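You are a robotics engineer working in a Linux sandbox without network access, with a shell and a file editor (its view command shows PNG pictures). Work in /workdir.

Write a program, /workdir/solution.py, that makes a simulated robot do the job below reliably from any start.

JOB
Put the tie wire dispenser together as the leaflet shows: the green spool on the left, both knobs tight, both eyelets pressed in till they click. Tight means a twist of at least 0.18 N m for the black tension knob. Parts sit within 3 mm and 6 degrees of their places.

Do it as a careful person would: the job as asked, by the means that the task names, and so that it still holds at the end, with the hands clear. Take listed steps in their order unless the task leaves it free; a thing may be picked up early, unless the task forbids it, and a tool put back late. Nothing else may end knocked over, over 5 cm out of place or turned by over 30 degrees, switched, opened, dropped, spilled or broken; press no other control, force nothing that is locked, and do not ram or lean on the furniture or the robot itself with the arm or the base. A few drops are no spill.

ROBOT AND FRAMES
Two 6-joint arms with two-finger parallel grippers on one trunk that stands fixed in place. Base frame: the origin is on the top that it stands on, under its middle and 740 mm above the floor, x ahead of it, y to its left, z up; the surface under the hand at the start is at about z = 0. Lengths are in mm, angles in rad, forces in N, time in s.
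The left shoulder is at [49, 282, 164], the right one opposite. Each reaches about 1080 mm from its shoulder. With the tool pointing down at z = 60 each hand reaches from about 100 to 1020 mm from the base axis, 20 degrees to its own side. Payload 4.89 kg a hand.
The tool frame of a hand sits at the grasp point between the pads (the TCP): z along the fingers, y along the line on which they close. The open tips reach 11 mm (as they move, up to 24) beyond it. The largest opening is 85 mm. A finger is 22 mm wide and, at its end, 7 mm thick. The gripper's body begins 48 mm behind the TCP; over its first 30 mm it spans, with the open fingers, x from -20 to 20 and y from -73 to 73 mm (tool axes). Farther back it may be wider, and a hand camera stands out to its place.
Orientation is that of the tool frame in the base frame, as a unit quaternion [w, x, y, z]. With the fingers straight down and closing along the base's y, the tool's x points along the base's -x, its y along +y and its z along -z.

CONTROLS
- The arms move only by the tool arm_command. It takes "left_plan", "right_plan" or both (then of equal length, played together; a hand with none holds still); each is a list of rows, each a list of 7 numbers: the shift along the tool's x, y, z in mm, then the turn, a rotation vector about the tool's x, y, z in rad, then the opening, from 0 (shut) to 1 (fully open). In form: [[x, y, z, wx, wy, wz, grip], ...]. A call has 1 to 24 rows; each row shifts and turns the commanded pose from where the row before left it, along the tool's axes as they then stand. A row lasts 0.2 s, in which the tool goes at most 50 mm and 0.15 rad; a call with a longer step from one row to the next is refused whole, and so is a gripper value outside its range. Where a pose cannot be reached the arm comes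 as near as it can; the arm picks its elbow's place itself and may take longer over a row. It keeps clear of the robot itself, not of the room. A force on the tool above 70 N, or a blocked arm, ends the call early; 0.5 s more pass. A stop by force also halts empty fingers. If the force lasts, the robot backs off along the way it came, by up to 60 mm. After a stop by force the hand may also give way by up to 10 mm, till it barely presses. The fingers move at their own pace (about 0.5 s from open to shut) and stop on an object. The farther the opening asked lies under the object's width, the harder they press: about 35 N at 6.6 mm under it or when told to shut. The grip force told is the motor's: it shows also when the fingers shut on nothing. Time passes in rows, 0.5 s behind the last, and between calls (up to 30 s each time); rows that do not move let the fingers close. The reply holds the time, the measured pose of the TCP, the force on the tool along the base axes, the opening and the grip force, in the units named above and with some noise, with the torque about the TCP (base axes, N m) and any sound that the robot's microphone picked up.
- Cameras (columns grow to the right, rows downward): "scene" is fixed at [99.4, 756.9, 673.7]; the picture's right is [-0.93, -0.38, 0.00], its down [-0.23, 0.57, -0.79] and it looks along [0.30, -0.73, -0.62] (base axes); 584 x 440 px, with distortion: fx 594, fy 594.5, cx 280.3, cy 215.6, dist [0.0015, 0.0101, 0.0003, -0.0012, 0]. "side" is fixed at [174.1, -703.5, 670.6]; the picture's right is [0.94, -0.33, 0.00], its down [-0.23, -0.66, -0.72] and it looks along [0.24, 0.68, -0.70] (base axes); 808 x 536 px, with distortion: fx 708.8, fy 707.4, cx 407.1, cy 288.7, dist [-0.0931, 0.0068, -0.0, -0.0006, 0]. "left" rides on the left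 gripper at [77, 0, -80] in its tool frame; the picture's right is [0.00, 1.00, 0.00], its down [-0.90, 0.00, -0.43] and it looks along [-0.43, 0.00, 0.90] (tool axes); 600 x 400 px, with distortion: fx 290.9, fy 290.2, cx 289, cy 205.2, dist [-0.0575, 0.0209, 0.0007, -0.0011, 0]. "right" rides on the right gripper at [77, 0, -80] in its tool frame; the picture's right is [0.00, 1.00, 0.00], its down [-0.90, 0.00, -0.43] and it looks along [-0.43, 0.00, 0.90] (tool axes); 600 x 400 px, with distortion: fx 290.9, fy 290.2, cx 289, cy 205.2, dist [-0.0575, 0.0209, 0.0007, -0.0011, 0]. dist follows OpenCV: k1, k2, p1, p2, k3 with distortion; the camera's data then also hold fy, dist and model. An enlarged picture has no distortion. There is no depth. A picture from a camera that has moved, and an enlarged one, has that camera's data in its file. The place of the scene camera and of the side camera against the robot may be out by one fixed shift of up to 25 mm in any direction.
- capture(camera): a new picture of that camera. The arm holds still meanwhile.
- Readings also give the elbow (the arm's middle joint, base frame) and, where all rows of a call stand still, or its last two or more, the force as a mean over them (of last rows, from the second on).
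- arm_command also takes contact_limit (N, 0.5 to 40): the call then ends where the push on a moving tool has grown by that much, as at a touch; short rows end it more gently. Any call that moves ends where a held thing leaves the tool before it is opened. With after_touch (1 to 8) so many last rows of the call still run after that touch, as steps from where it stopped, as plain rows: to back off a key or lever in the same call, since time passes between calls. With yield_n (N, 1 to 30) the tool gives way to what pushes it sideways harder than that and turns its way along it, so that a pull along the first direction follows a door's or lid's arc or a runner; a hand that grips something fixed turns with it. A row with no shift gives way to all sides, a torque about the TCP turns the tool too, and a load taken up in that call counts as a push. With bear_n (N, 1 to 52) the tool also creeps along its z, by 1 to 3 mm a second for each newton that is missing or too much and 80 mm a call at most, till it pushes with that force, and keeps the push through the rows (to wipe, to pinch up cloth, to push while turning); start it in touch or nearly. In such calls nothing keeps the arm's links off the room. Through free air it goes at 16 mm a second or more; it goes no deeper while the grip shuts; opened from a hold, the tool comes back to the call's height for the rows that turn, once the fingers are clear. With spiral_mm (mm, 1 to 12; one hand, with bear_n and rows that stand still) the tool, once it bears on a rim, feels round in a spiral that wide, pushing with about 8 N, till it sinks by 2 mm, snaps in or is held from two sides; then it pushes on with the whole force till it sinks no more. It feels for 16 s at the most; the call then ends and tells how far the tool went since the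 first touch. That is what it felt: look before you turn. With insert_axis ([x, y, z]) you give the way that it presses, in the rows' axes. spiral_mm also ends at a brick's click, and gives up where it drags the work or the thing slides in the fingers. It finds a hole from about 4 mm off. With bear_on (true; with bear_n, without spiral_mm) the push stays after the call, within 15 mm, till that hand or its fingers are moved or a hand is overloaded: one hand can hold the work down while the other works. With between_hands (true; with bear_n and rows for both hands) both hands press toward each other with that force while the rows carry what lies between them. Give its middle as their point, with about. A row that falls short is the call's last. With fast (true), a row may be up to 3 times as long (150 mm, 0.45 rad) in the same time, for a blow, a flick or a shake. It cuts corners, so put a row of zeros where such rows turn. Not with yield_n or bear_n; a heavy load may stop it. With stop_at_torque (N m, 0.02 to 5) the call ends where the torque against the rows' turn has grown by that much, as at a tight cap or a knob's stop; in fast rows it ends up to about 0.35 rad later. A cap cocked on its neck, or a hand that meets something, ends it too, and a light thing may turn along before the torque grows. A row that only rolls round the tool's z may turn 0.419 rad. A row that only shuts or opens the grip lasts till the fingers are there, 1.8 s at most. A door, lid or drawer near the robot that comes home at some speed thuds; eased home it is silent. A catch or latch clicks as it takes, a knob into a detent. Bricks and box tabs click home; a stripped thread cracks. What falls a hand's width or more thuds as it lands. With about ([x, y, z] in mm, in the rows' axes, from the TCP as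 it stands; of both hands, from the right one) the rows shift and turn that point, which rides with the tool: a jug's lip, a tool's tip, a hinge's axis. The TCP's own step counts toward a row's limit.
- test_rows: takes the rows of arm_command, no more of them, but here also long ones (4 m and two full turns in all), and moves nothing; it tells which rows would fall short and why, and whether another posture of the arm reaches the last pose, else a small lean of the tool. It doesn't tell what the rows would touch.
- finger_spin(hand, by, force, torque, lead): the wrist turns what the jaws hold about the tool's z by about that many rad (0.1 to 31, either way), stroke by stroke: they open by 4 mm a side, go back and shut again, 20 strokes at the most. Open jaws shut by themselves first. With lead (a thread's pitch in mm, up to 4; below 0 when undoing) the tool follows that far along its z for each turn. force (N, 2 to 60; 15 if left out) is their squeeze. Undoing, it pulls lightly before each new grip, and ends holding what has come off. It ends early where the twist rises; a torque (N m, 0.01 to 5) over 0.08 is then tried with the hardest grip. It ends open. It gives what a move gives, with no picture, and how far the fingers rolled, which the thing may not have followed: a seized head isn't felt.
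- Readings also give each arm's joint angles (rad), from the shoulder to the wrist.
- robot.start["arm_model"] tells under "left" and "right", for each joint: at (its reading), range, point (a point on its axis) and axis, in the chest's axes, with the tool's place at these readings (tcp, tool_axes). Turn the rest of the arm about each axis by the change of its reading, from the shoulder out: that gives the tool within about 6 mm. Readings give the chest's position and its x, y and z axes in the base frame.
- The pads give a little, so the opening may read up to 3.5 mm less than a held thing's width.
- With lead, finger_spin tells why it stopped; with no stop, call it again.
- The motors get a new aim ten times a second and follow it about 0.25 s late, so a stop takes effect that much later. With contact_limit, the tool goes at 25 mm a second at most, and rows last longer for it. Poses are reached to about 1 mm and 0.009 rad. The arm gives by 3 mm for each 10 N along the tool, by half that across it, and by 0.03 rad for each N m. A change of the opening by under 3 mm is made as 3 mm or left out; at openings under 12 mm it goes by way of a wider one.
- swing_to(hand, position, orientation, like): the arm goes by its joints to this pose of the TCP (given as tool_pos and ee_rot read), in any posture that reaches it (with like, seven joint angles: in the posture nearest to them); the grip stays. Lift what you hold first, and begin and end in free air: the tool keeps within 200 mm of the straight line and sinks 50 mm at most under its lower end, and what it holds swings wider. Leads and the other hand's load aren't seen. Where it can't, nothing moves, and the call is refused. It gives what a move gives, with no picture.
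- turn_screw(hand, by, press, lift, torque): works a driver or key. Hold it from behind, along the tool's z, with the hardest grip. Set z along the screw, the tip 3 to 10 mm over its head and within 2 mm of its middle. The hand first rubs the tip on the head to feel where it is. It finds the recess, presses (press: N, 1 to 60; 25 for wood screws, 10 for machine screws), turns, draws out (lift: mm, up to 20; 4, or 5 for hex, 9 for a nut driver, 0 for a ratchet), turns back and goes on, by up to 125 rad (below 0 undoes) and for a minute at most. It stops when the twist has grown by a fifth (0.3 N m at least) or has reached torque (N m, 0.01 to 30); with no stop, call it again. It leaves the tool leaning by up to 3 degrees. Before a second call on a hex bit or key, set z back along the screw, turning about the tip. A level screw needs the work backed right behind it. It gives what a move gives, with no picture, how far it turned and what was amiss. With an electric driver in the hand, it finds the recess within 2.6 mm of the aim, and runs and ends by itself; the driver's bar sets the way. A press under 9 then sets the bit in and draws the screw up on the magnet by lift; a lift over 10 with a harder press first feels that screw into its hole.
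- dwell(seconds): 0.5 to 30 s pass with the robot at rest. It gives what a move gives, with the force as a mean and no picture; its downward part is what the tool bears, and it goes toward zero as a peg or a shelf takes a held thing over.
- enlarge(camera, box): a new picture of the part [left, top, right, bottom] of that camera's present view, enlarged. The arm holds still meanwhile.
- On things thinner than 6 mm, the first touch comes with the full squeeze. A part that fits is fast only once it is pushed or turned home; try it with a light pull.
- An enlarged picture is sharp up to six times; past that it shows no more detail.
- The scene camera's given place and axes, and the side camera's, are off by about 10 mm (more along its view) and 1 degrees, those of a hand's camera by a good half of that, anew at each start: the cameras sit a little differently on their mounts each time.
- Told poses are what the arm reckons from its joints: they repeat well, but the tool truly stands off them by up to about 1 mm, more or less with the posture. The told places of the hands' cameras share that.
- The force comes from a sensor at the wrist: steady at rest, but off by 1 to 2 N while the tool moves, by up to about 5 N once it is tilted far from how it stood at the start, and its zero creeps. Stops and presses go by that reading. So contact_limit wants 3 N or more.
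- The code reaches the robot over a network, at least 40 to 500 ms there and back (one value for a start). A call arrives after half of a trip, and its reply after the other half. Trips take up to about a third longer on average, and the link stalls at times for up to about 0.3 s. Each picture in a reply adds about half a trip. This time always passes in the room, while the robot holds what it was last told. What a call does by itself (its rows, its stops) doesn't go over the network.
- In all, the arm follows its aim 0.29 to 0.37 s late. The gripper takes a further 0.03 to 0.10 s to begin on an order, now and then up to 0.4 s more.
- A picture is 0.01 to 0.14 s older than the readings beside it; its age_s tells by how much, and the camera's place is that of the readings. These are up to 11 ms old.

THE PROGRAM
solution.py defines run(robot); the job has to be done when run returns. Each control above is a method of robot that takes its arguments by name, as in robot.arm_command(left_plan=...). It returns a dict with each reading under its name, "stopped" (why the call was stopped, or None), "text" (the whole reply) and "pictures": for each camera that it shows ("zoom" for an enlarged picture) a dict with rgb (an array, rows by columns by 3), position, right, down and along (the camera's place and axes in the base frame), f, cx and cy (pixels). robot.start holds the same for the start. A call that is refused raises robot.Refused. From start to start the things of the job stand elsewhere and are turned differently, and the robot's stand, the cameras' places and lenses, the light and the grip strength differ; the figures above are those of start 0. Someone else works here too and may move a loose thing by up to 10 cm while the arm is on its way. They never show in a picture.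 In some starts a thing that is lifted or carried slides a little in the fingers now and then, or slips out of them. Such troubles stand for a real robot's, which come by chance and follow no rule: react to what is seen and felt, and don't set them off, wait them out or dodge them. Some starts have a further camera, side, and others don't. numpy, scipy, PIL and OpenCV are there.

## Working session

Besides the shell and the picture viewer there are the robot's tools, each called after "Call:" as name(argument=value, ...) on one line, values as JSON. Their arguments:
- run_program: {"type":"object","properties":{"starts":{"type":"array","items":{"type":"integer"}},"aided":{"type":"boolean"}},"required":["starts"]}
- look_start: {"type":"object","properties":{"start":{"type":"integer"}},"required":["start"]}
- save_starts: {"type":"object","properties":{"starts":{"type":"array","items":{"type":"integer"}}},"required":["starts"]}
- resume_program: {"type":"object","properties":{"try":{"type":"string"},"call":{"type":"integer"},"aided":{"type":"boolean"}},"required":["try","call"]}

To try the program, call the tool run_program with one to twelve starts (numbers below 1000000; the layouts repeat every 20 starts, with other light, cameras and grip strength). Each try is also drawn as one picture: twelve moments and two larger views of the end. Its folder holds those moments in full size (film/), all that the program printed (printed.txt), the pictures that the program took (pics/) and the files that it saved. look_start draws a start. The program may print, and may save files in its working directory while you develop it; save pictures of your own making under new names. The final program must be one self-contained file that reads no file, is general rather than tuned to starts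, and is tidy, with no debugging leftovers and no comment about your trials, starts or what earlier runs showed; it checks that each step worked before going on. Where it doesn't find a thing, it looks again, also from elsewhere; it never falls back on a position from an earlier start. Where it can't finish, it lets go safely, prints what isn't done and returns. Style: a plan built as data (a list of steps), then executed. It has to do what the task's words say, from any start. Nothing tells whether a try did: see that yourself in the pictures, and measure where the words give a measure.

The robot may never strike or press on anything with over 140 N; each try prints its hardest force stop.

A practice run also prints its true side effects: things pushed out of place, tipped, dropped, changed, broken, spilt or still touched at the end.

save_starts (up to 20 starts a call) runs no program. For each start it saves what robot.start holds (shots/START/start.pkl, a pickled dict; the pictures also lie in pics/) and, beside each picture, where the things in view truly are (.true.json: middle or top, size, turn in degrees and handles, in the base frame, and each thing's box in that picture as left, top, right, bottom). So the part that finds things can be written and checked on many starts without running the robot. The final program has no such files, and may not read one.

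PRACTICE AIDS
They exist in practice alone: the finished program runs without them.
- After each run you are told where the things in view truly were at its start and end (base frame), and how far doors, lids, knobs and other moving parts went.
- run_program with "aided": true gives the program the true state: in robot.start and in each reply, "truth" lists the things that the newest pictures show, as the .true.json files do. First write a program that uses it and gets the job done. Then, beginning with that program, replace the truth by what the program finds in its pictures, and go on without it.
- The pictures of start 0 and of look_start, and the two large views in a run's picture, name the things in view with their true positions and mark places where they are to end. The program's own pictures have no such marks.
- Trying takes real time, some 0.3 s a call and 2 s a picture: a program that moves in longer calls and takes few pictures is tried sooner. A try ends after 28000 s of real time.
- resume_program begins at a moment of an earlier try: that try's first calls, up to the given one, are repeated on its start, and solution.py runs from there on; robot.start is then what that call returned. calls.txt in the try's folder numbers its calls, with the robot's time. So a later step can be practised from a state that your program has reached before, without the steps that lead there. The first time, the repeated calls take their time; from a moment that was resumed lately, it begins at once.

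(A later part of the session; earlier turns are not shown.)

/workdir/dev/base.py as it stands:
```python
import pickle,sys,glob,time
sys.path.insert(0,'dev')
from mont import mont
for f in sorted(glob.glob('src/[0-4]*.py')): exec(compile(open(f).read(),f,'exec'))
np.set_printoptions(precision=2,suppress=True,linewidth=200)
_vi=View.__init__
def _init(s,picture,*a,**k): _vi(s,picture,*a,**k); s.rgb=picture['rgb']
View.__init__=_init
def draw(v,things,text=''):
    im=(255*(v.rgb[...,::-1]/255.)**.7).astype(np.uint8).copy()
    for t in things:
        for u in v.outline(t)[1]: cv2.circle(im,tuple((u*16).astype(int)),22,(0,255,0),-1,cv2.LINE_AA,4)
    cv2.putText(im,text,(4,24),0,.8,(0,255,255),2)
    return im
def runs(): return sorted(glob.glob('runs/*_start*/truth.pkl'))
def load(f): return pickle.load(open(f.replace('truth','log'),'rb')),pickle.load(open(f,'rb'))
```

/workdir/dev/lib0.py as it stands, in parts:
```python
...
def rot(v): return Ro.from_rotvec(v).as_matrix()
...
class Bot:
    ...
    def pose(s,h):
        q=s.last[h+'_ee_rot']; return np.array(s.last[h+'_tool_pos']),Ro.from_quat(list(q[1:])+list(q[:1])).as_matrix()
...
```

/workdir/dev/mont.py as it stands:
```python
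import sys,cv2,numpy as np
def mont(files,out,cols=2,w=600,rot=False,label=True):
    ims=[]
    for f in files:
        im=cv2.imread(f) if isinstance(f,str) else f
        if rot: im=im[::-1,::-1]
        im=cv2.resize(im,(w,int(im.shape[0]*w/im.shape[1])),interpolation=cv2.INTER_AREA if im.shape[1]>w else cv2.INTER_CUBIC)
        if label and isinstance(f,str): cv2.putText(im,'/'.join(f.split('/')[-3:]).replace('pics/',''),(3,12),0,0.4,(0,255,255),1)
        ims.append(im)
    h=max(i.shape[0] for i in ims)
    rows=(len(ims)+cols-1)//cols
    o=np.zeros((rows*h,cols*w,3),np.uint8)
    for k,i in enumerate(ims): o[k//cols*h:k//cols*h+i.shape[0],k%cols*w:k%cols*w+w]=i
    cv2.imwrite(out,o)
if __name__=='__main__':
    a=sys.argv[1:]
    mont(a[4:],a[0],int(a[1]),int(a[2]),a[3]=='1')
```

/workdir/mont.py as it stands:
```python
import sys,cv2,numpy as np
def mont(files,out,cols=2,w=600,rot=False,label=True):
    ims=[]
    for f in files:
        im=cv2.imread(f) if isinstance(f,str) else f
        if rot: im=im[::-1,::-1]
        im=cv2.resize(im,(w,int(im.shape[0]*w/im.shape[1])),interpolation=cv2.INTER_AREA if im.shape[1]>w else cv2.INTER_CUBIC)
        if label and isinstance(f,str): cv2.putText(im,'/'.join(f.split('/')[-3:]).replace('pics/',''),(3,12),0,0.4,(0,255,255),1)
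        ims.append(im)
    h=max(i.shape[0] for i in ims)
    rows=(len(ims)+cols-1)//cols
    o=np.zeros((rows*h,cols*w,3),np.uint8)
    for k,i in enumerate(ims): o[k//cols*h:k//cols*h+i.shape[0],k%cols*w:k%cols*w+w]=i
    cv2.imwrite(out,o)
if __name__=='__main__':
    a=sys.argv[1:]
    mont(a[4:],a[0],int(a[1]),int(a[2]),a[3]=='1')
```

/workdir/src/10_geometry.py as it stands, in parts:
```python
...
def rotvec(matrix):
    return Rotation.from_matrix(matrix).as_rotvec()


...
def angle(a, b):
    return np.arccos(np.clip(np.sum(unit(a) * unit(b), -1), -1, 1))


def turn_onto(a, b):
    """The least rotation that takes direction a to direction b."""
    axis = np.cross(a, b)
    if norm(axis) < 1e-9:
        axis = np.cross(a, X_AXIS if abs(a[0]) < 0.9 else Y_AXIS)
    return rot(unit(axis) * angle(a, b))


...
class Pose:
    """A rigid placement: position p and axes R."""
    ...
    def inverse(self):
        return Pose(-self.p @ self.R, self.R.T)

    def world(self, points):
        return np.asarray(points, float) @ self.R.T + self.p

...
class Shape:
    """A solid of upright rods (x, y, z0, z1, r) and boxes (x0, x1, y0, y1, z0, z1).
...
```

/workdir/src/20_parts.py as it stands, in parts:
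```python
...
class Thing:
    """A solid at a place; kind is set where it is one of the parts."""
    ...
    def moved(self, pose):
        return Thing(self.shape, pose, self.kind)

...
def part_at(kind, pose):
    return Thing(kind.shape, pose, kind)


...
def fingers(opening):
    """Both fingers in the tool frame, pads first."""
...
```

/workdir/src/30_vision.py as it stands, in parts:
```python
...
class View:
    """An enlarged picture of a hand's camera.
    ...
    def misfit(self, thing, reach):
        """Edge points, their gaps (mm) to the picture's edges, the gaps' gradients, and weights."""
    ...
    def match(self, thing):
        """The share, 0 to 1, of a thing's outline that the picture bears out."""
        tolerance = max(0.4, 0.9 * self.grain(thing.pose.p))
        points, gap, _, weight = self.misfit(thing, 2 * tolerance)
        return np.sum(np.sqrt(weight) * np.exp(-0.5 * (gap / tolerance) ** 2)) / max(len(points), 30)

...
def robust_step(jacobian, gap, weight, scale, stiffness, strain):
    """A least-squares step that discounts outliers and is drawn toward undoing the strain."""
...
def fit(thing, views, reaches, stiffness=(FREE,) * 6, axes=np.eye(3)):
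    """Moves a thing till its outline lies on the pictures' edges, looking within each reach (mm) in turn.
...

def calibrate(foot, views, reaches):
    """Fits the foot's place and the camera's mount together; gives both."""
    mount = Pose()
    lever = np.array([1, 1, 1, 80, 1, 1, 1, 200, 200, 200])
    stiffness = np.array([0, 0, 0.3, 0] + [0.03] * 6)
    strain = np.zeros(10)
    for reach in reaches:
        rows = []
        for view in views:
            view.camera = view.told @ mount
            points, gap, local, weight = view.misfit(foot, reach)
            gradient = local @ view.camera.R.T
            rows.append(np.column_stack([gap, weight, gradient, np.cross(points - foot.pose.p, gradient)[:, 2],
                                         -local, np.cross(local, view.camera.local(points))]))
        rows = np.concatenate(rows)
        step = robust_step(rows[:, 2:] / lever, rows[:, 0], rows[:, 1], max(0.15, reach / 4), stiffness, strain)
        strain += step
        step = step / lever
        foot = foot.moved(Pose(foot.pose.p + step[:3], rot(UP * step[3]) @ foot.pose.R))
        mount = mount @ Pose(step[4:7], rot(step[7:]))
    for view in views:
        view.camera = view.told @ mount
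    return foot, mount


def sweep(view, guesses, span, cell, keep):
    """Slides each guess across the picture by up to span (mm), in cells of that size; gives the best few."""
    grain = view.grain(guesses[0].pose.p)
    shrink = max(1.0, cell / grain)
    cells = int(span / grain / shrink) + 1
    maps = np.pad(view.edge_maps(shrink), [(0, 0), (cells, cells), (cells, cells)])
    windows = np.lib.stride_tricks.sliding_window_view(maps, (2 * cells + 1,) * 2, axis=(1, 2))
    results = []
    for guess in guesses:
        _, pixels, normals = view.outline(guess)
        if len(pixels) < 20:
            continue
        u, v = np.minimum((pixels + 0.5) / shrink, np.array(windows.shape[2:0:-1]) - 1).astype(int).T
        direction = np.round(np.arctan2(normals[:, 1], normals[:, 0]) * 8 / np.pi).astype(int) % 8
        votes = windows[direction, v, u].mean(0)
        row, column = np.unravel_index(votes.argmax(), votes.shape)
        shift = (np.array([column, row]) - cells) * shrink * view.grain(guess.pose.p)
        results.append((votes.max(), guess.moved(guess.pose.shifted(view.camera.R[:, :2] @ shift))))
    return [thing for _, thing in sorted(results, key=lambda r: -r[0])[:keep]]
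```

View /workdir/v/a.png

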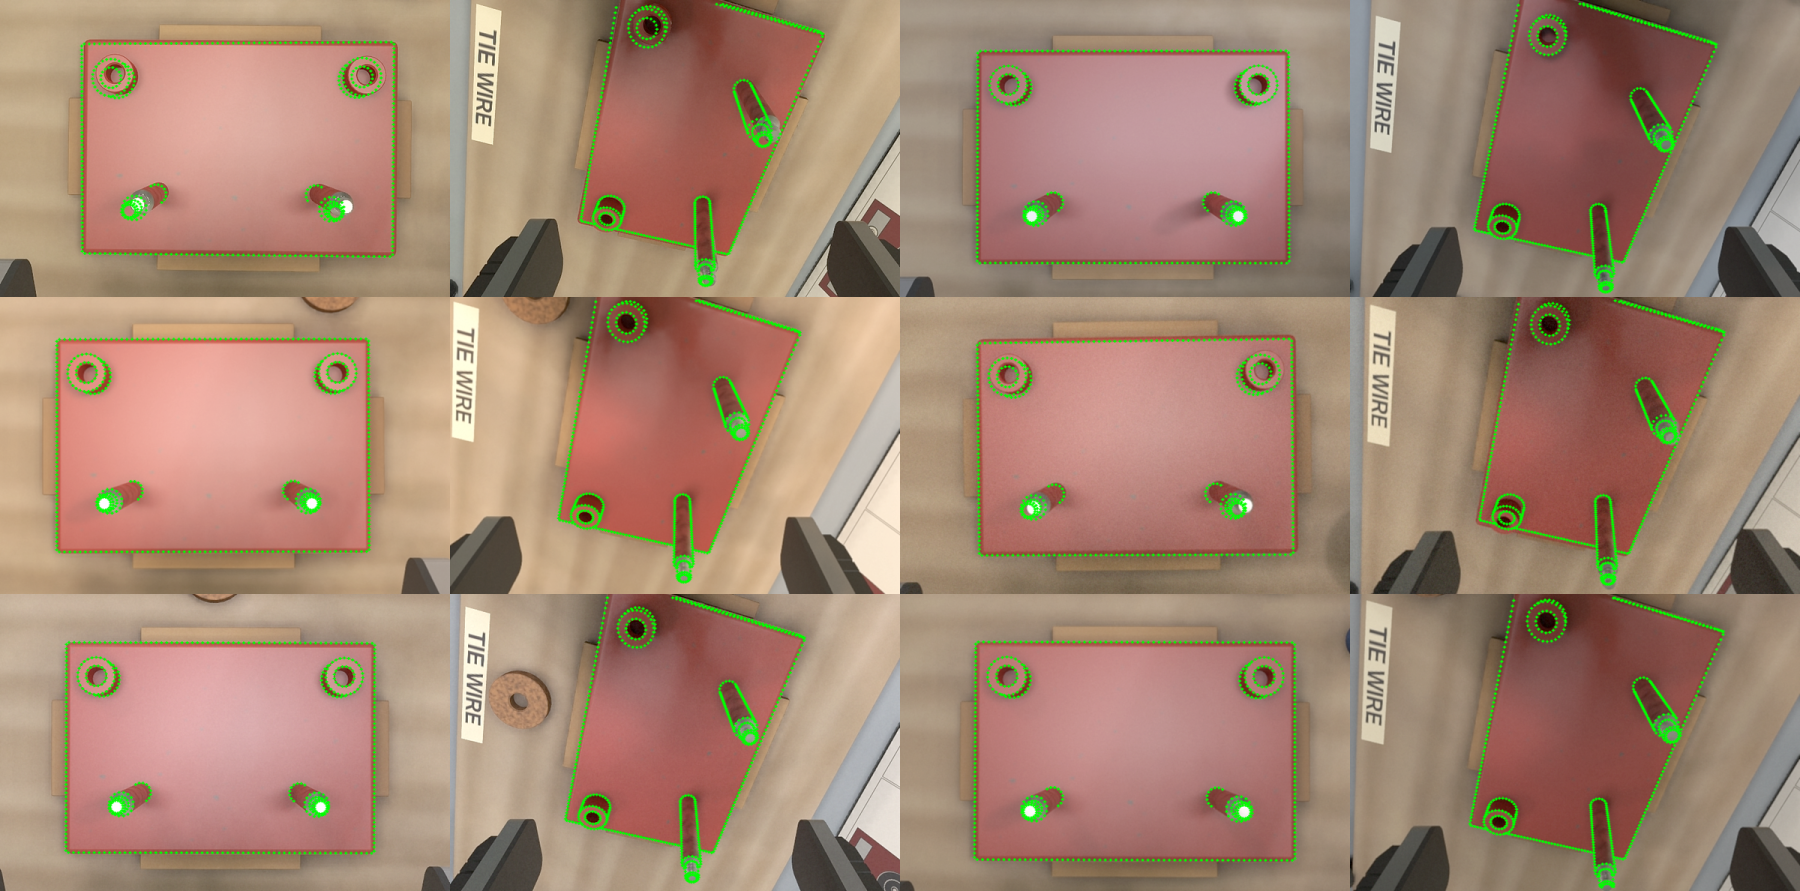

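```bash
cd /workdir; python3 - <<'E'
s=open('src/30_vision.py').read()
a=s.index('def calibrate'); b=s.index('def sweep')
cal='''def calibrate(foot, views):
    """Fits the foot's place and the camera's mount together; gives both."""
    sightings = []
    for view in views:
        guesses = [foot.moved(Pose(foot.pose.p + view.camera.z * depth, rot(UP * yaw) @ foot.pose.R))
                   for depth in np.linspace(-18, 18, 7) for yaw in (-0.035, 0, 0.035)]
        fits = [fit(guess, [view], (2.5, 2, 1.5, 1.5, 1, 1), (0, 0, 0, 2, 2, 0))
                for guess in sweep(view, guesses, 25, 1.0, 3)]
        sightings.append(view.camera.inverse() @ max(fits or [foot], key=view.match).pose)
    mount, strain = Pose(), np.zeros(10)
    lever = np.array([1, 1, 1, 80, 1, 1, 1, 200, 200, 200])
    stiffness = np.array([0, 0, 0.3, 0] + [0.03] * 6)
    for turn, scale in enumerate((20, 4, 1, 0.5, 0.4, 0.3, 0.25, 0.2, 0.15, 0.15)):
        rows = []
        for view, sighting in zip(views, sightings):
            view.camera = view.told @ mount
            seen = view.camera @ sighting if turn < 3 else foot.pose
            points, gap, local, weight = view.misfit(foot.moved(seen), min(4 * scale, 1.5))
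            gradient = local @ view.camera.R.T
            gap = gap + np.sum(gradient * (points - foot.pose.world(seen.local(points))), 1)
            rows.append(np.column_stack([gap, weight, gradient, np.cross(points - foot.pose.p, gradient)[:, 2],
                                         -local, np.cross(local, view.camera.local(points))]))
        rows = np.concatenate(rows)
        step = robust_step(rows[:, 2:] / lever, rows[:, 0], rows[:, 1], scale, stiffness, strain)
        strain += step
        step = step / lever
        foot = foot.moved(Pose(foot.pose.p + step[:3], rot(UP * step[3]) @ foot.pose.R))
        mount = mount @ Pose(step[4:7], rot(step[7:]))
    for view in views:
        view.camera = view.told @ mount
    return foot, mount
'''
s=s[:a]+s[b:]+'\n\n'+cal
open('src/30_vision.py','w').write(s)
E
cat > dev/c1.py <<'E'
exec(open('dev/base.py').read())
CAL={}; ims=[]; rng=np.random.default_rng(0)
for f in runs():
    L,T=load(f); F=[t for t in T if 'foot' in t['name']][0]['centre']
    for h in('left','right'):
      for k in range(2):
        vs=[View(l['pic']) for l in L if l['tag']=='foot' and l['hand']==h]
        for v in vs: v.screens=[Thing(fingers(85),v.told@CAMERA.inverse())]
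        foot=Thing(FOOT,Pose([F[0]+rng.normal()*6,F[1]+rng.normal()*6,14],rot(UP*.02*rng.normal())))
        t0=time.time()
        foot,mount=calibrate(foot,vs)
        print(f[9:16],h,foot.pose.p-[F[0],F[1],14],np.degrees(rotvec(foot.pose.R)[2]).round(2),mount.p,np.degrees(rotvec(mount.R)),np.array([v.match(foot) for v in vs]),round(time.time()-t0,1))
        CAL[f,h]=(foot.pose.p,foot.pose.R,mount.p,mount.R)
      if h=='left': ims+=[draw(v,[foot]) for v in vs[2:]]
pickle.dump(CAL,open('dev/cal.pkl','wb'))
mont(ims,'v/a.png',4,450)
E
python3 dev/c1.py
```

```text
start20 left [-1.01  0.92 -0.35] 0.07 [-5.13  0.48  2.44] [-0.2  -0.51 -0.42] [0.75 0.77 0.7  0.76] 1.1
start20 left [-1.01  0.92 -0.35] 0.07 [-5.13  0.49  2.45] [-0.2  -0.51 -0.43] [0.75 0.77 0.7  0.76] 1.0
start20 right [-0.44  0.36  0.2 ] 0.16 [ 4.16 -2.54  9.25] [ 0.34 -0.43  0.12] [0.69 0.75 0.71 0.76] 1.0
start20 right [-0.44  0.36  0.21] 0.16 [ 4.16 -2.52  9.24] [ 0.34 -0.43  0.12] [0.69 0.75 0.71 0.76] 1.0
start22 left [-0.65 -1.52 -0.1 ] 0.04 [-5.15 -2.1  -1.95] [ 0.21 -0.02  0.12] [0.76 0.77 0.67 0.77] 1.0
start22 left [-0.65 -1.52 -0.1 ] 0.04 [-5.15 -2.1  -1.94] [ 0.21 -0.02  0.12] [0.76 0.77 0.67 0.77] 1.0
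start22 right [0.59 0.55 0.46] 0.4 [ 1.04 -1.81 13.06] [-0.29 -0.28 -0.09] [0.73 0.68 0.68 0.74] 1.0
start22 right [0.59 0.55 0.46] 0.4 [ 1.04 -1.8  13.07] [-0.29 -0.28 -0.09] [0.74 0.68 0.68 0.74] 0.9
start27 left [-0.57  1.   -0.4 ] -0.2 [9.24 0.52 0.36] [-0.08 -0.35  0.05] [0.71 0.77 0.65 0.78] 0.9
start27 left [-0.58  1.   -0.4 ] -0.2 [9.24 0.52 0.35] [-0.08 -0.35  0.05] [0.71 0.77 0.65 0.78] 0.9
start27 right [-0.69 -0.19 -1.26] -0.45 [-1.49 -4.82  6.05] [-0.43 -0.29  0.78] [0.72 0.78 0.58 0.76] 1.0
start27 right [-0.69 -0.19 -1.26] -0.44 [-1.49 -4.83  6.05] [-0.44 -0.29  0.78] [0.73 0.78 0.58 0.76] 1.0
start29 left [-0.48 -1.07 -1.03] 0.02 [-4.28 -4.06  6.28] [-0.66 -0.56  0.43] [0.73 0.76 0.61 0.79] 0.9
start29 left [-0.48 -1.07 -1.03] 0.02 [-4.28 -4.05  6.28] [-0.66 -0.56  0.43] [0.73 0.76 0.61 0.79] 1.0
start29 right [-0.35  0.13 -0.38] -0.35 [ 2.58 -0.01 -4.66] [-0.22 -0.18  0.46] [0.76 0.79 0.62 0.75] 1.0
start29 right [-0.35  0.13 -0.38] -0.35 [ 2.58 -0.01 -4.66] [-0.22 -0.18  0.46] [0.76 0.79 0.62 0.75] 0.9
start31 left [ 1.18 -0.25  0.06] -0.43 [ 2.63 -2.26 -4.46] [-0.08  0.11  0.2 ] [0.76 0.77 0.68 0.79] 0.9
start31 left [ 1.18 -0.25  0.06] -0.43 [ 2.63 -2.27 -4.46] [-0.08  0.11  0.2 ] [0.76 0.77 0.68 0.79] 0.9
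start31 right [-0.19 -0.15  0.32] -0.19 [ 1.81 -1.01 -2.07] [ 0.09 -0.39  0.29] [0.75 0.8  0.66 0.76] 0.9
start31 right [-0.19 -0.15  0.31] -0.19 [ 1.81 -1.01 -2.06] [ 0.09 -0.39  0.29] [0.75 0.8  0.66 0.76] 0.9
start34 left [-0.41 -0.3  -0.08] -0.06 [-4.33 -0.81  8.31] [ 0.45 -0.22 -0.1 ] [0.77 0.7  0.68 0.77] 0.9
start34 left [-0.41 -0.3  -0.08] -0.06 [-4.33 -0.81  8.31] [ 0.45 -0.22 -0.1 ] [0.77 0.7  0.68 0.77] 0.9
start34 right [0.28 0.06 0.51] 0.15 [-2.4   5.86 -1.41] [-0.12 -0.27 -0.23] [0.73 0.77 0.74 0.76] 0.9
start34 right [0.28 0.06 0.51] 0.15 [-2.4   5.86 -1.41] [-0.12 -0.27 -0.23] [0.73 0.77 0.74 0.76] 0.9
```

```bash
cd /workdir; cat >> dev/base.py <<'E'
CAL=pickle.load(open('dev/cal.pkl','rb'))
def kind_of(t):
    n=t['name']
    for k,K in (('green',GREEN_SPOOL),('bare',BARE_SPOOL),('pad',PAD),('collar',COLLAR),('knob',KNOB),('eyelet',EYELET),('bridge',BRIDGE)):
        if k in n: return K
def mkview(f,l):
    c=CAL[f,l['hand']]; v=View(l['pic'],Pose(c[2],c[3])); v.screens=[Thing(fingers(round(l['w'])),v.told@CAMERA.inverse())]; v.foot=Thing(FOOT,Pose(c[0],c[1])); return v
def directions(n,low):
    i=np.arange(n); z=1-(1-low)*i/(n-1); a=i*2.39996; r=np.sqrt(1-z*z); return np.stack([r*np.cos(a),r*np.sin(a),z],1)
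E
cat > dev/c2.py <<'E'
exec(open('dev/base.py').read())
ims=[]; OUT=[]
for f in runs():
    L,T=load(f)
    for l in L:
        if l['tag'] not in('far','near'): continue
        t=l['thing']; K=kind_of(t)
        if K is BRIDGE: continue
        v=mkview(f,l); t0=time.time()
        c=np.array(t['centre'])+[2,-2,3]
        D=directions(110,0) if K.reversible else directions(200,-1)
        G=[part_at(K,Pose(c,turn_onto(UP,d))) for d in D]
        cell=K.shape.radius/22
        best=sweep(v,G,12,cell,6)
        best=[fit(g,[v],np.array([3,2,1.5,1,1,.7,.7])*max(cell,.7),(0,0,0,0,0,0)) for g in best]
        sc=[v.match(g) for g in best]; g=best[int(np.argmax(sc))]
        cen=g.pose.world([0,0,-3.5]) if K is EYELET else g.pose.p
        print(f[14:16],l['tag'],K.name[:12].ljust(12),cen-t['centre'],t['tilt'],np.degrees(angle(g.pose.z,UP)).round(1),np.array(sc),round(time.time()-t0,1))
        OUT.append((f,l['tag'],K.name,t,g.pose.p,g.pose.R))
        if t['tilt'] or max(sc)<.6: ims.append(draw(v,[g],f'{f[14:16]} {max(sc):.2f}'))
pickle.dump(OUT,open('dev/fits.pkl','wb'))
mont(ims,'v/a.png',6,300)
E
python3 dev/c2.py
```

```text
20 far brake pad    [-0.54  0.96 -1.78] 0 0.9 [0.96 0.97 0.96 0.88 0.97 0.97] 0.1
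20 far green spool  [-0.84  0.09  4.41] 0 0.8 [0.9  0.85 0.87 0.91 0.69 0.87] 0.2
20 far thrust colla [-2.35  1.34 -4.36] 47 46.1 [0.85 0.59 0.58 0.85 0.37 0.59] 0.1
20 far brake pad    [-0.58  0.92 -1.6 ] 0 1.0 [0.97 0.87 0.97 0.88 0.97 0.88] 0.1
20 far bare spool   [-1.02 -3.96 -0.16] 0 11.9 [0.91 0.95 0.84 0.96 0.91 0.96] 0.2
20 far thrust colla [-0.57  0.75 -1.74] 0 1.9 [0.91 0.91 0.91 0.91 0.71 0.58] 0.1
20 near thrust colla [-0.53  1.03 -0.97] 0 0.9 [0.98 0.98 0.98 0.98 0.8  0.81] 0.1
20 near brake pad    [-0.55  0.97 -1.92] 0 0.8 [0.86 0.98 0.98 0.98 0.81 0.86] 0.1
20 near bare spool   [-1.06  0.91 -0.1 ] 0 0.3 [0.87 0.91 0.58 0.53 0.52 0.47] 0.2
20 near brake pad    [-0.78  0.86 -1.66] 0 0.6 [0.84 0.97 0.85 0.84 0.84 0.83] 0.1
20 near thrust colla [-1.76  1.22 -2.28] 47 46.2 [0.91 0.61 0.91 0.44 0.91 0.91] 0.1
20 near green spool  [-1.83  0.65  0.64] 0 0.9 [0.86 0.88 0.52 0.55 0.54 0.57] 0.2
20 far tension knob [ 0.59 -0.1  -1.29] 0 1.3 [0.83 0.83 0.82 0.61 0.59 0.66] 0.1
20 far guide eyelet [ 0.08  0.22 -0.56] 90 93.5 [0.76 0.59 0.52 0.89 0.42 0.5 ] 0.2
20 far tension knob [5.25 1.81 6.7 ] 57 57.5 [0.7  0.82 0.59 0.43 0.45 0.65] 0.1
20 far guide eyelet [1.56 0.57 1.43] 0 1.3 [0.94 0.93 0.93 0.94 0.93 0.93] 0.2
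20 near tension knob [ 0.53  0.47 -0.47] 57 57.6 [0.62 0.53 0.67 0.5  0.7  0.4 ] 0.1
20 near guide eyelet [0.04 0.3  0.23] 0 1.9 [0.94 0.94 0.82 0.83 0.94 0.79] 0.2
20 near guide eyelet [ 0.41 -0.06 -1.85] 90 88.0 [0.84 0.61 0.68 0.83 0.65 0.57] 0.2
20 near tension knob [-0.65 -0.09 -2.49] 0 2.3 [0.91 0.93 0.75 0.93 0.73 0.92] 0.1
22 far brake pad    [ 0.28 -0.82 -3.52] 0 0.6 [0.92 0.73 0.92 0.92 0.72 0.7 ] 0.1
22 far green spool  [ 1.06  5.24 -1.31] 0 14.7 [0.88 0.88 0.87 0.88 0.7  0.89] 0.2
22 far thrust colla [-0.37 -2.84 -4.28] 0 14.8 [0.89 0.89 0.89 0.89 0.74 0.89] 0.1
22 far brake pad    [ 0.7  -1.03 -2.02] 0 1.0 [0.96 0.89 0.88 0.96 0.87 0.96] 0.1
22 far bare spool   [-0.19 -3.97  5.14] 0 9.8 [0.9  0.92 0.9  0.93 0.5  0.68] 0.2
22 far thrust colla [-0.82 -1.02 -5.02] 0 1.8 [0.94 0.94 0.94 0.94 0.94 0.52] 0.2
22 near thrust colla [-0.07 -1.4  -0.73] 0 1.0 [0.98 0.98 0.98 0.98 0.76 0.77] 0.1
22 near bare spool   [-0.52 -1.23  0.35] 0 0.2 [0.9  0.66 0.59 0.9  0.64 0.42] 0.2
22 near thrust colla [-0.23 -0.9  -1.89] 0 1.4 [0.97 0.97 0.96 0.96 0.96 0.95] 0.1
22 near brake pad    [ 0.23 -0.8  -1.5 ] 0 0.8 [0.97 0.83 0.83 0.97 0.82 0.83] 0.1
22 near green spool  [-0.57 -0.89  0.59] 0 0.4 [0.87 0.87 0.61 0.66 0.59 0.43] 0.2
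22 near brake pad    [-0.2  -0.85 -2.14] 0 0.8 [0.97 0.9  0.87 0.97 0.89 0.87] 0.1
22 far tension knob [-0.8  -1.54 -4.53] 0 1.4 [0.77 0.78 0.77 0.73 0.53 0.72] 0.1
22 far guide eyelet [ 2.34 -1.6   3.25] 0 1.5 [0.91 0.94 0.94 0.94 0.94 0.91] 0.2
22 far tension knob [ 1.38 -1.96 -1.42] 0 3.9 [0.79 0.79 0.79 0.78 0.6  0.56] 0.1
22 far guide eyelet [ 3.04 -0.09  3.44] 0 1.6 [0.91 0.91 0.92 0.91 0.91 0.92] 0.2
22 near guide eyelet [1.38 0.2  1.57] 0 6.7 [0.92 0.92 0.92 0.92 0.92 0.92] 0.2
22 near tension knob [ 1.08 -0.73 -0.33] 0 1.1 [0.91 0.89 0.89 0.78 0.78 0.89] 0.1
22 near tension knob [-0.42 -0.57 -2.78] 0 1.7 [0.89 0.78 0.89 0.78 0.75 0.78] 0.1
22 near guide eyelet [1.03 0.11 2.18] 0 1.0 [1. 1. 1. 1. 1. 1.] 0.2
27 far brake pad    [-1.16  0.53 -3.04] 0 0.9 [0.92 0.92 0.7  0.7  0.69 0.92] 0.1
27 far green spool  [ 0.17  4.98 -1.72] 0 9.9 [0.95 0.86 0.92 0.87 0.94 0.93] 0.2
27 far thrust colla [-1.68  1.61 -4.66] 0 2.0 [0.92 0.92 0.92 0.92 0.92 0.68] 0.1
27 far brake pad    [-0.61  0.82 -2.73] 0 1.2 [0.87 0.96 0.96 0.86 0.86 0.96] 0.1
27 far bare spool   [-1.83 -3.39  1.55] 0 10.8 [0.94 0.95 0.88 0.91 0.95 0.95] 0.2
27 far thrust colla [-1.39  1.07 -3.87] 0 2.2 [0.92 0.92 0.92 0.92 0.7  0.92] 0.1
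27 near brake pad    [ 0.15  1.21 -1.72] 0 0.8 [0.96 0.82 0.8  0.82 0.8  0.82] 0.1
27 near bare spool   [-0.6   1.04 -0.07] 0 0.3 [0.91 0.91 0.52 0.39 0.57 0.92] 0.2
27 near brake pad    [-0.15  1.   -1.96] 0 0.7 [0.83 0.97 0.83 0.83 0.97 0.82] 0.1
27 near thrust colla [-0.36  1.23 -0.56] 0 0.9 [0.97 0.97 0.96 0.97 0.97 0.97] 0.1
27 near thrust colla [-0.43  1.21 -1.05] 0 1.6 [0.97 0.97 0.84 0.97 0.97 0.79] 0.1
27 near green spool  [-0.94  1.05  0.37] 0 0.3 [0.88 0.87 0.48 0.47 0.63 0.5 ] 0.2
27 far tension knob [ 0.    1.01 -1.72] 0 0.8 [0.85 0.85 0.86 0.6  0.66 0.79] 0.1
27 far guide eyelet [ 1.93 -1.51  6.28] 90 95.8 [0.81 0.68 0.68 0.74 0.54 0.59] 0.2
27 far tension knob [-1.46  1.11 -3.27] 0 1.3 [0.76 0.76 0.75 0.76 0.59 0.77] 0.1
27 far guide eyelet [-1.39 -0.48  1.84] 0 10.9 [0.96 0.87 0.88 0.96 0.96 0.96] 0.2
27 near guide eyelet [-0.2   0.46 -0.96] 0 2.0 [0.95 0.95 0.81 0.73 0.81 0.95] 0.2
27 near tension knob [-2.55  0.11 -4.22] 0 12.3 [0.94 0.95 0.94 0.96 0.95 0.96] 0.1
27 near guide eyelet [ 0.45 -0.08 -3.52] 90 90.6 [0.92 0.72 0.54 0.63 0.92 0.47] 0.2
27 near tension knob [ 1.59  0.49 -3.52] 0 5.6 [0.84 0.74 0.74 0.82 0.75 0.85] 0.1
29 far brake pad    [-1.59 -0.38 -4.93] 23 22.7 [0.89 0.9  0.7  0.9  0.51 0.9 ] 0.1
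29 far green spool  [-0.11 -0.31 -3.69] 90 90.0 [0.46 0.86 0.57 0.87 0.39 0.48] 0.2
29 far thrust colla [-0.57 -0.71 -1.96] 0 2.0 [0.9  0.9  0.9  0.65 0.9  0.71] 0.1
29 far brake pad    [-1.97 -1.37 -5.82] 0 1.0 [0.91 0.91 0.91 0.68 0.67 0.67] 0.1
29 far bare spool   [-2.68 -6.52 -3.24] 0 13.5 [0.87 0.88 0.78 0.86 0.87 0.91] 0.2
29 far thrust colla [ 0.4  -0.85  1.01] 0 2.2 [0.89 0.89 0.88 0.88 0.89 0.88] 0.1
29 near bare spool   [-0.08 -1.24 -0.86] 0 0.1 [0.91 0.64 0.9  0.65 0.64 0.62] 0.2
29 near brake pad    [-0.48 -1.01 -3.46] 0 1.5 [0.95 0.88 0.86 0.95 0.95 0.87] 0.1
29 near thrust colla [ 0.33 -0.75 -1.83] 0 1.2 [0.97 0.97 0.89 0.97 0.77 0.77] 0.1
29 near brake pad    [-0.3  -0.79 -2.81] 23 22.7 [0.93 0.94 0.63 0.94 0.57 0.6 ] 0.1
29 near green spool  [-0.21 -1.02 -2.05] 90 90.0 [0.88 0.81 0.72 0.55 0.58 0.45] 0.2
29 near thrust colla [-0.15 -0.93 -0.73] 0 3.3 [0.98 0.98 0.98 0.98 0.98 0.98] 0.1
29 far tension knob [-0.85  1.61 -4.16] 0 2.6 [0.76 0.77 0.76 0.63 0.76 0.55] 0.1
29 far guide eyelet [-1.27  1.83 -2.56] 0 14.1 [0.96 0.93 0.93 0.93 0.93 0.96] 0.2
29 far tension knob [-0.45  1.41 -3.39] 0 0.4 [0.81 0.8  0.8  0.66 0.82 0.61] 0.1
29 far guide eyelet [0.59 1.76 2.1 ] 0 1.9 [0.93 0.93 0.86 0.87 0.93 0.93] 0.2
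29 near guide eyelet [ 0.21  0.42 -0.83] 0 1.8 [0.96 0.96 0.82 0.82 0.96 0.8 ] 0.2
29 near tension knob [ 1.56  0.22 -2.86] 0 3.6 [0.83 0.87 0.82 0.75 0.82 0.82] 0.1
29 near tension knob [-0.83  0.42 -3.55] 0 2.1 [0.9  0.91 0.73 0.91 0.72 0.85] 0.1
29 near guide eyelet [ 0.37  0.45 -0.71] 0 1.8 [0.94 0.94 0.83 0.94 0.82 0.79] 0.2
31 far brake pad    [ 1.28  2.1  -4.48] 0 0.6 [0.92 0.68 0.92 0.92 0.68 0.92] 0.1
31 far green spool  [ 2.87 -1.65  4.2 ] 0 0.6 [0.79 0.84 0.76 0.79 0.85 0.64] 0.2
31 far thrust colla [-1.04  0.77 -3.91] 90 89.6 [0.73 0.75 0.39 0.53 0.47 0.43] 0.2
31 far brake pad    [-0.41  0.86 -2.08] 0 0.5 [0.93 0.93 0.62 0.62 0.93 0.61] 0.1
31 far bare spool   [ 2.47 -1.97  1.54] 0 5.5 [0.92 0.96 0.96 0.7  0.71 0.96] 0.2
31 far thrust colla [ 0.42  1.85 -4.34] 180 1.6 [0.94 0.94 0.94 0.64 0.94 0.94] 0.1
31 near brake pad    [ 1.71  0.01 -1.81] 0 1.0 [0.97 0.82 0.82 0.81 0.8  0.97] 0.1
31 near thrust colla [ 1.93  0.31 -0.7 ] 90 89.2 [0.64 0.89 0.44 0.49 0.5  0.82] 0.1
31 near bare spool   [0.95 0.47 0.47] 0 0.2 [0.91 0.91 0.65 0.61 0.41 0.6 ] 0.2
31 near thrust colla [ 1.44  1.18 -1.16] 180 1.3 [0.97 0.97 0.97 0.97 0.85 0.97] 0.1
31 near brake pad    [ 1.13  1.09 -2.28] 0 1.0 [0.81 0.82 0.84 0.83 0.85 0.97] 0.1
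31 near green spool  [0.65 0.46 0.96] 0 0.3 [0.89 0.86 0.65 0.63 0.45 0.63] 0.2
31 far tension knob [1.92 0.13 1.85] 0 1.3 [0.87 0.87 0.85 0.62 0.87 0.67] 0.1
31 far guide eyelet [-0.29  0.79  0.4 ] 0 10.5 [0.96 0.92 0.96 0.92 0.96 0.92] 0.2
31 far tension knob [2.23 1.36 2.19] 29 30.6 [0.61 0.45 0.45 0.47 0.46 0.45] 0.1
31 far guide eyelet [0.19 0.14 5.46] 0 5.8 [0.93 0.93 0.93 0.93 0.93 0.93] 0.2
31 near tension knob [-0.12  0.75 -3.75] 29 26.9 [0.72 0.56 0.61 0.56 0.56 0.56] 0.1
31 near guide eyelet [-0.08  0.43  0.29] 0 1.9 [0.96 0.96 0.8  0.82 0.96 0.78] 0.2
31 near tension knob [ 1.25  0.12 -1.06] 0 4.5 [0.87 0.87 0.75 0.86 0.77 0.8 ] 0.1
31 near guide eyelet [0.03 0.06 0.11] 0 1.8 [0.96 0.96 0.81 0.84 0.96 0.83] 0.2
34 far brake pad    [-0.39 -0.04 -3.4 ] 0 0.7 [0.93 0.92 0.93 0.93 0.69 0.69] 0.1
34 far green spool  [-0.28 -0.49  2.26] 24 24.2 [0.79 0.37 0.69 0.78 0.78 0.33] 0.2
34 far thrust colla [-0.64  0.71 -3.02] 0 2.2 [0.79 0.6  0.66 0.78 0.78 0.79] 0.1
34 far brake pad    [ 0.37  0.5  -1.62] 0 0.9 [0.95 0.81 0.81 0.95 0.8  0.95] 0.1
34 far bare spool   [-0.7   1.91  7.27] 0 0.2 [0.81 0.88 0.87 0.7  0.68 0.83] 0.2
34 far thrust colla [ 0.24  0.46 -1.04] 0 1.8 [0.9  0.9  0.71 0.9  0.71 0.9 ] 0.1
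34 near brake pad    [-0.27 -0.39 -1.33] 0 0.7 [0.83 0.96 0.85 0.96 0.96 0.85] 0.1
34 near thrust colla [-0.37 -0.11 -0.49] 0 0.8 [0.99 0.99 0.78 0.99 0.98 0.66] 0.1
34 near bare spool   [-0.95 -0.44  0.49] 0 0.1 [0.84 0.84 0.49 0.52 0.58 0.55] 0.2
34 near thrust colla [-0.01 -0.14 -0.57] 0 1.5 [0.95 0.94 0.94 0.95 0.95 0.95] 0.1
34 near green spool  [ 0.1  -0.43 -0.88] 24 24.3 [0.52 0.84 0.85 0.37 0.5  0.5 ] 0.2
34 near brake pad    [-0.03 -0.2  -1.6 ] 0 1.0 [0.97 0.85 0.97 0.97 0.81 0.79] 0.1
34 far tension knob [1.64 0.24 0.91] 28 29.7 [0.61 0.47 0.51 0.52 0.46 0.44] 0.1
34 far guide eyelet [-1.75  0.1  -3.56] 0 14.4 [0.94 0.94 0.96 0.96 0.94 0.96] 0.2
34 far tension knob [ 1.07 -0.55 -1.15] 0 2.5 [0.77 0.8  0.8  0.66 0.66 0.61] 0.1
34 far guide eyelet [2.03 0.55 2.27] 0 1.3 [0.93 0.93 0.92 0.93 0.93 0.93] 0.2
34 near tension knob [-0.52  0.54 -0.87] 0 7.7 [0.96 0.96 0.96 0.97 0.97 0.96] 0.1
34 near guide eyelet [ 0.2  -0.12  0.68] 0 1.7 [0.96 0.96 0.84 0.85 0.84 0.96] 0.2
34 near guide eyelet [ 0.13 -0.13  0.89] 0 1.7 [0.96 0.96 0.88 0.86 0.96 0.87] 0.2
34 near tension knob [-0.27  0.14  1.68] 28 27.2 [0.92 0.93 0.91 0.93 0.93 0.92] 0.1
```

View /workdir/v/a.png

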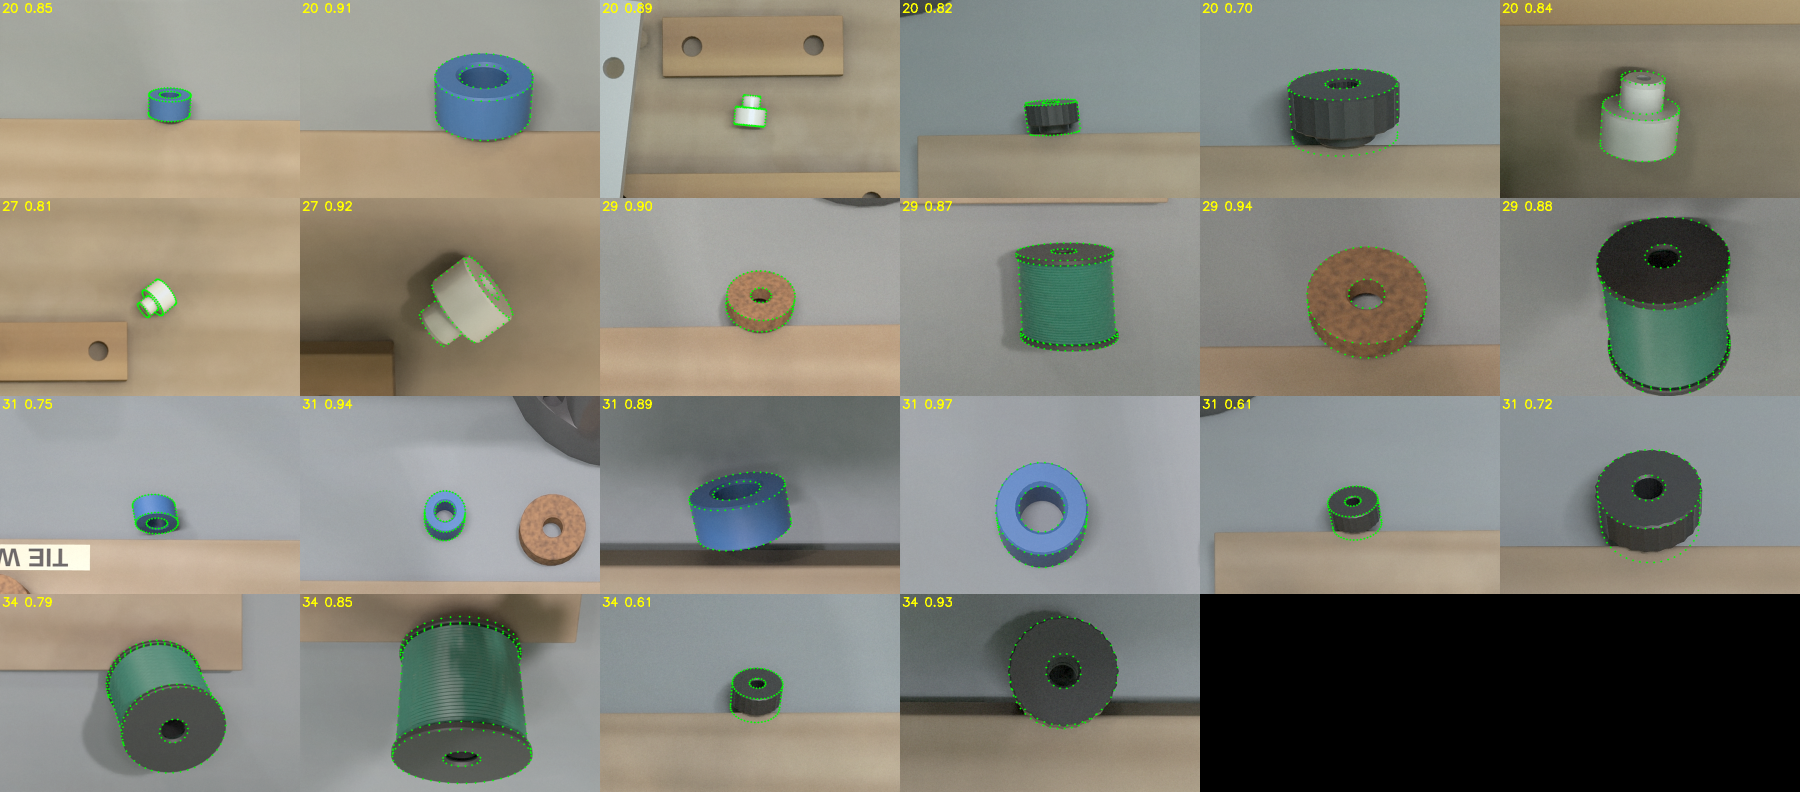

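```bash
cd /workdir; cat > dev/c3.py <<'E'
exec(open('dev/base.py').read())
FITS=pickle.load(open('dev/fits.pkl','rb')); ims=[]
for f in runs():
    L,T=load(f)
    for t in T:
        if 'knob' in t['name'] and t['tilt']>20:
            vs=[mkview(f,l) for l in L if l.get('thing')==t]
            p,R=[(x[4],x[5]) for x in FITS if x[0]==f and x[3]==t and x[1]=='near'][0]
            res=[]
            for hh in (10,10.5,11,11.5,12):
              for rb in (8,9,10,11,12):
                S=Shape([(0,0,8-hh,8,15.35),(0,0,-8,8-hh,rb)],rims=[(0,0,8,5)],spacing=2)
                g=fit(Thing(S,Pose(p,R)),vs,[3,2,1.5,1,1,.7,.7]); res.append((sum(v.match(g) for v in vs),hh,rb,g))
            res.sort(key=lambda r:-r[0]); print([np.round(r[:3],2) for r in res[:6]],res[0][3].pose.p-t['centre'])
            ims+=[draw(v,[res[0][3]]) for v in vs]
ims+=[cv2.imread(f) for f in sorted(glob.glob('runs/00[23]_start0/pics/*zoom*.png'))[:0]]
mont(ims,'v/a.png',3,600)
E
python3 dev/c3.py; ls v runs/002_start0/pics runs/003_start0/pics | head -60
```

```text
[array([ 1.69, 11.  ,  9.  ]), array([ 1.69, 11.  ,  8.  ]), array([ 1.68, 11.  , 10.  ]), array([ 1.66, 11.5 ,  9.  ]), array([ 1.64, 11.  , 11.  ]), array([ 1.64, 11.5 ,  8.  ])] [-0.64 -0.01 -5.02]
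[array([ 1.56, 10.5 ,  9.  ]), array([ 1.56, 11.  ,  8.  ]), array([ 1.56, 11.  ,  9.  ]), array([ 1.55, 10.5 ,  8.  ]), array([ 1.54, 11.  , 10.  ]), array([ 1.53, 10.5 , 10.  ])] [ 0.74  0.73 -1.39]
[array([ 1.62, 11.5 ,  8.  ]), array([ 1.62, 11.5 , 10.  ]), array([ 1.61, 11.  ,  9.  ]), array([ 1.61, 11.5 ,  9.  ]), array([ 1.61, 11.  , 10.  ]), array([ 1.6, 11. ,  8. ])] [ 0.84  0.61 -0.56]
runs/002_start0/pics:
000_left.json
000_left.png
000_right.json
000_right.png
000_scene.json
000_scene.png
000_side.json
000_side.png
001_zoom.json
001_zoom.png
002_zoom.json
002_zoom.png
003_zoom.json
003_zoom.png
004_zoom.json
004_zoom.png
006_zoom.json
006_zoom.png
007_zoom.json
007_zoom.png

runs/003_start0/pics:
000_left.json
000_left.png
000_right.json
000_right.png
000_scene.json
000_scene.png
000_side.json
000_side.png
003_left.json
003_left.png
004_zoom.json
004_zoom.png
005_zoom.json
005_zoom.png
006_zoom.json
006_zoom.png
007_zoom.json
007_zoom.png
008_zoom.json
008_zoom.png
009_zoom.json
009_zoom.png

v:
a.png
b.png
```

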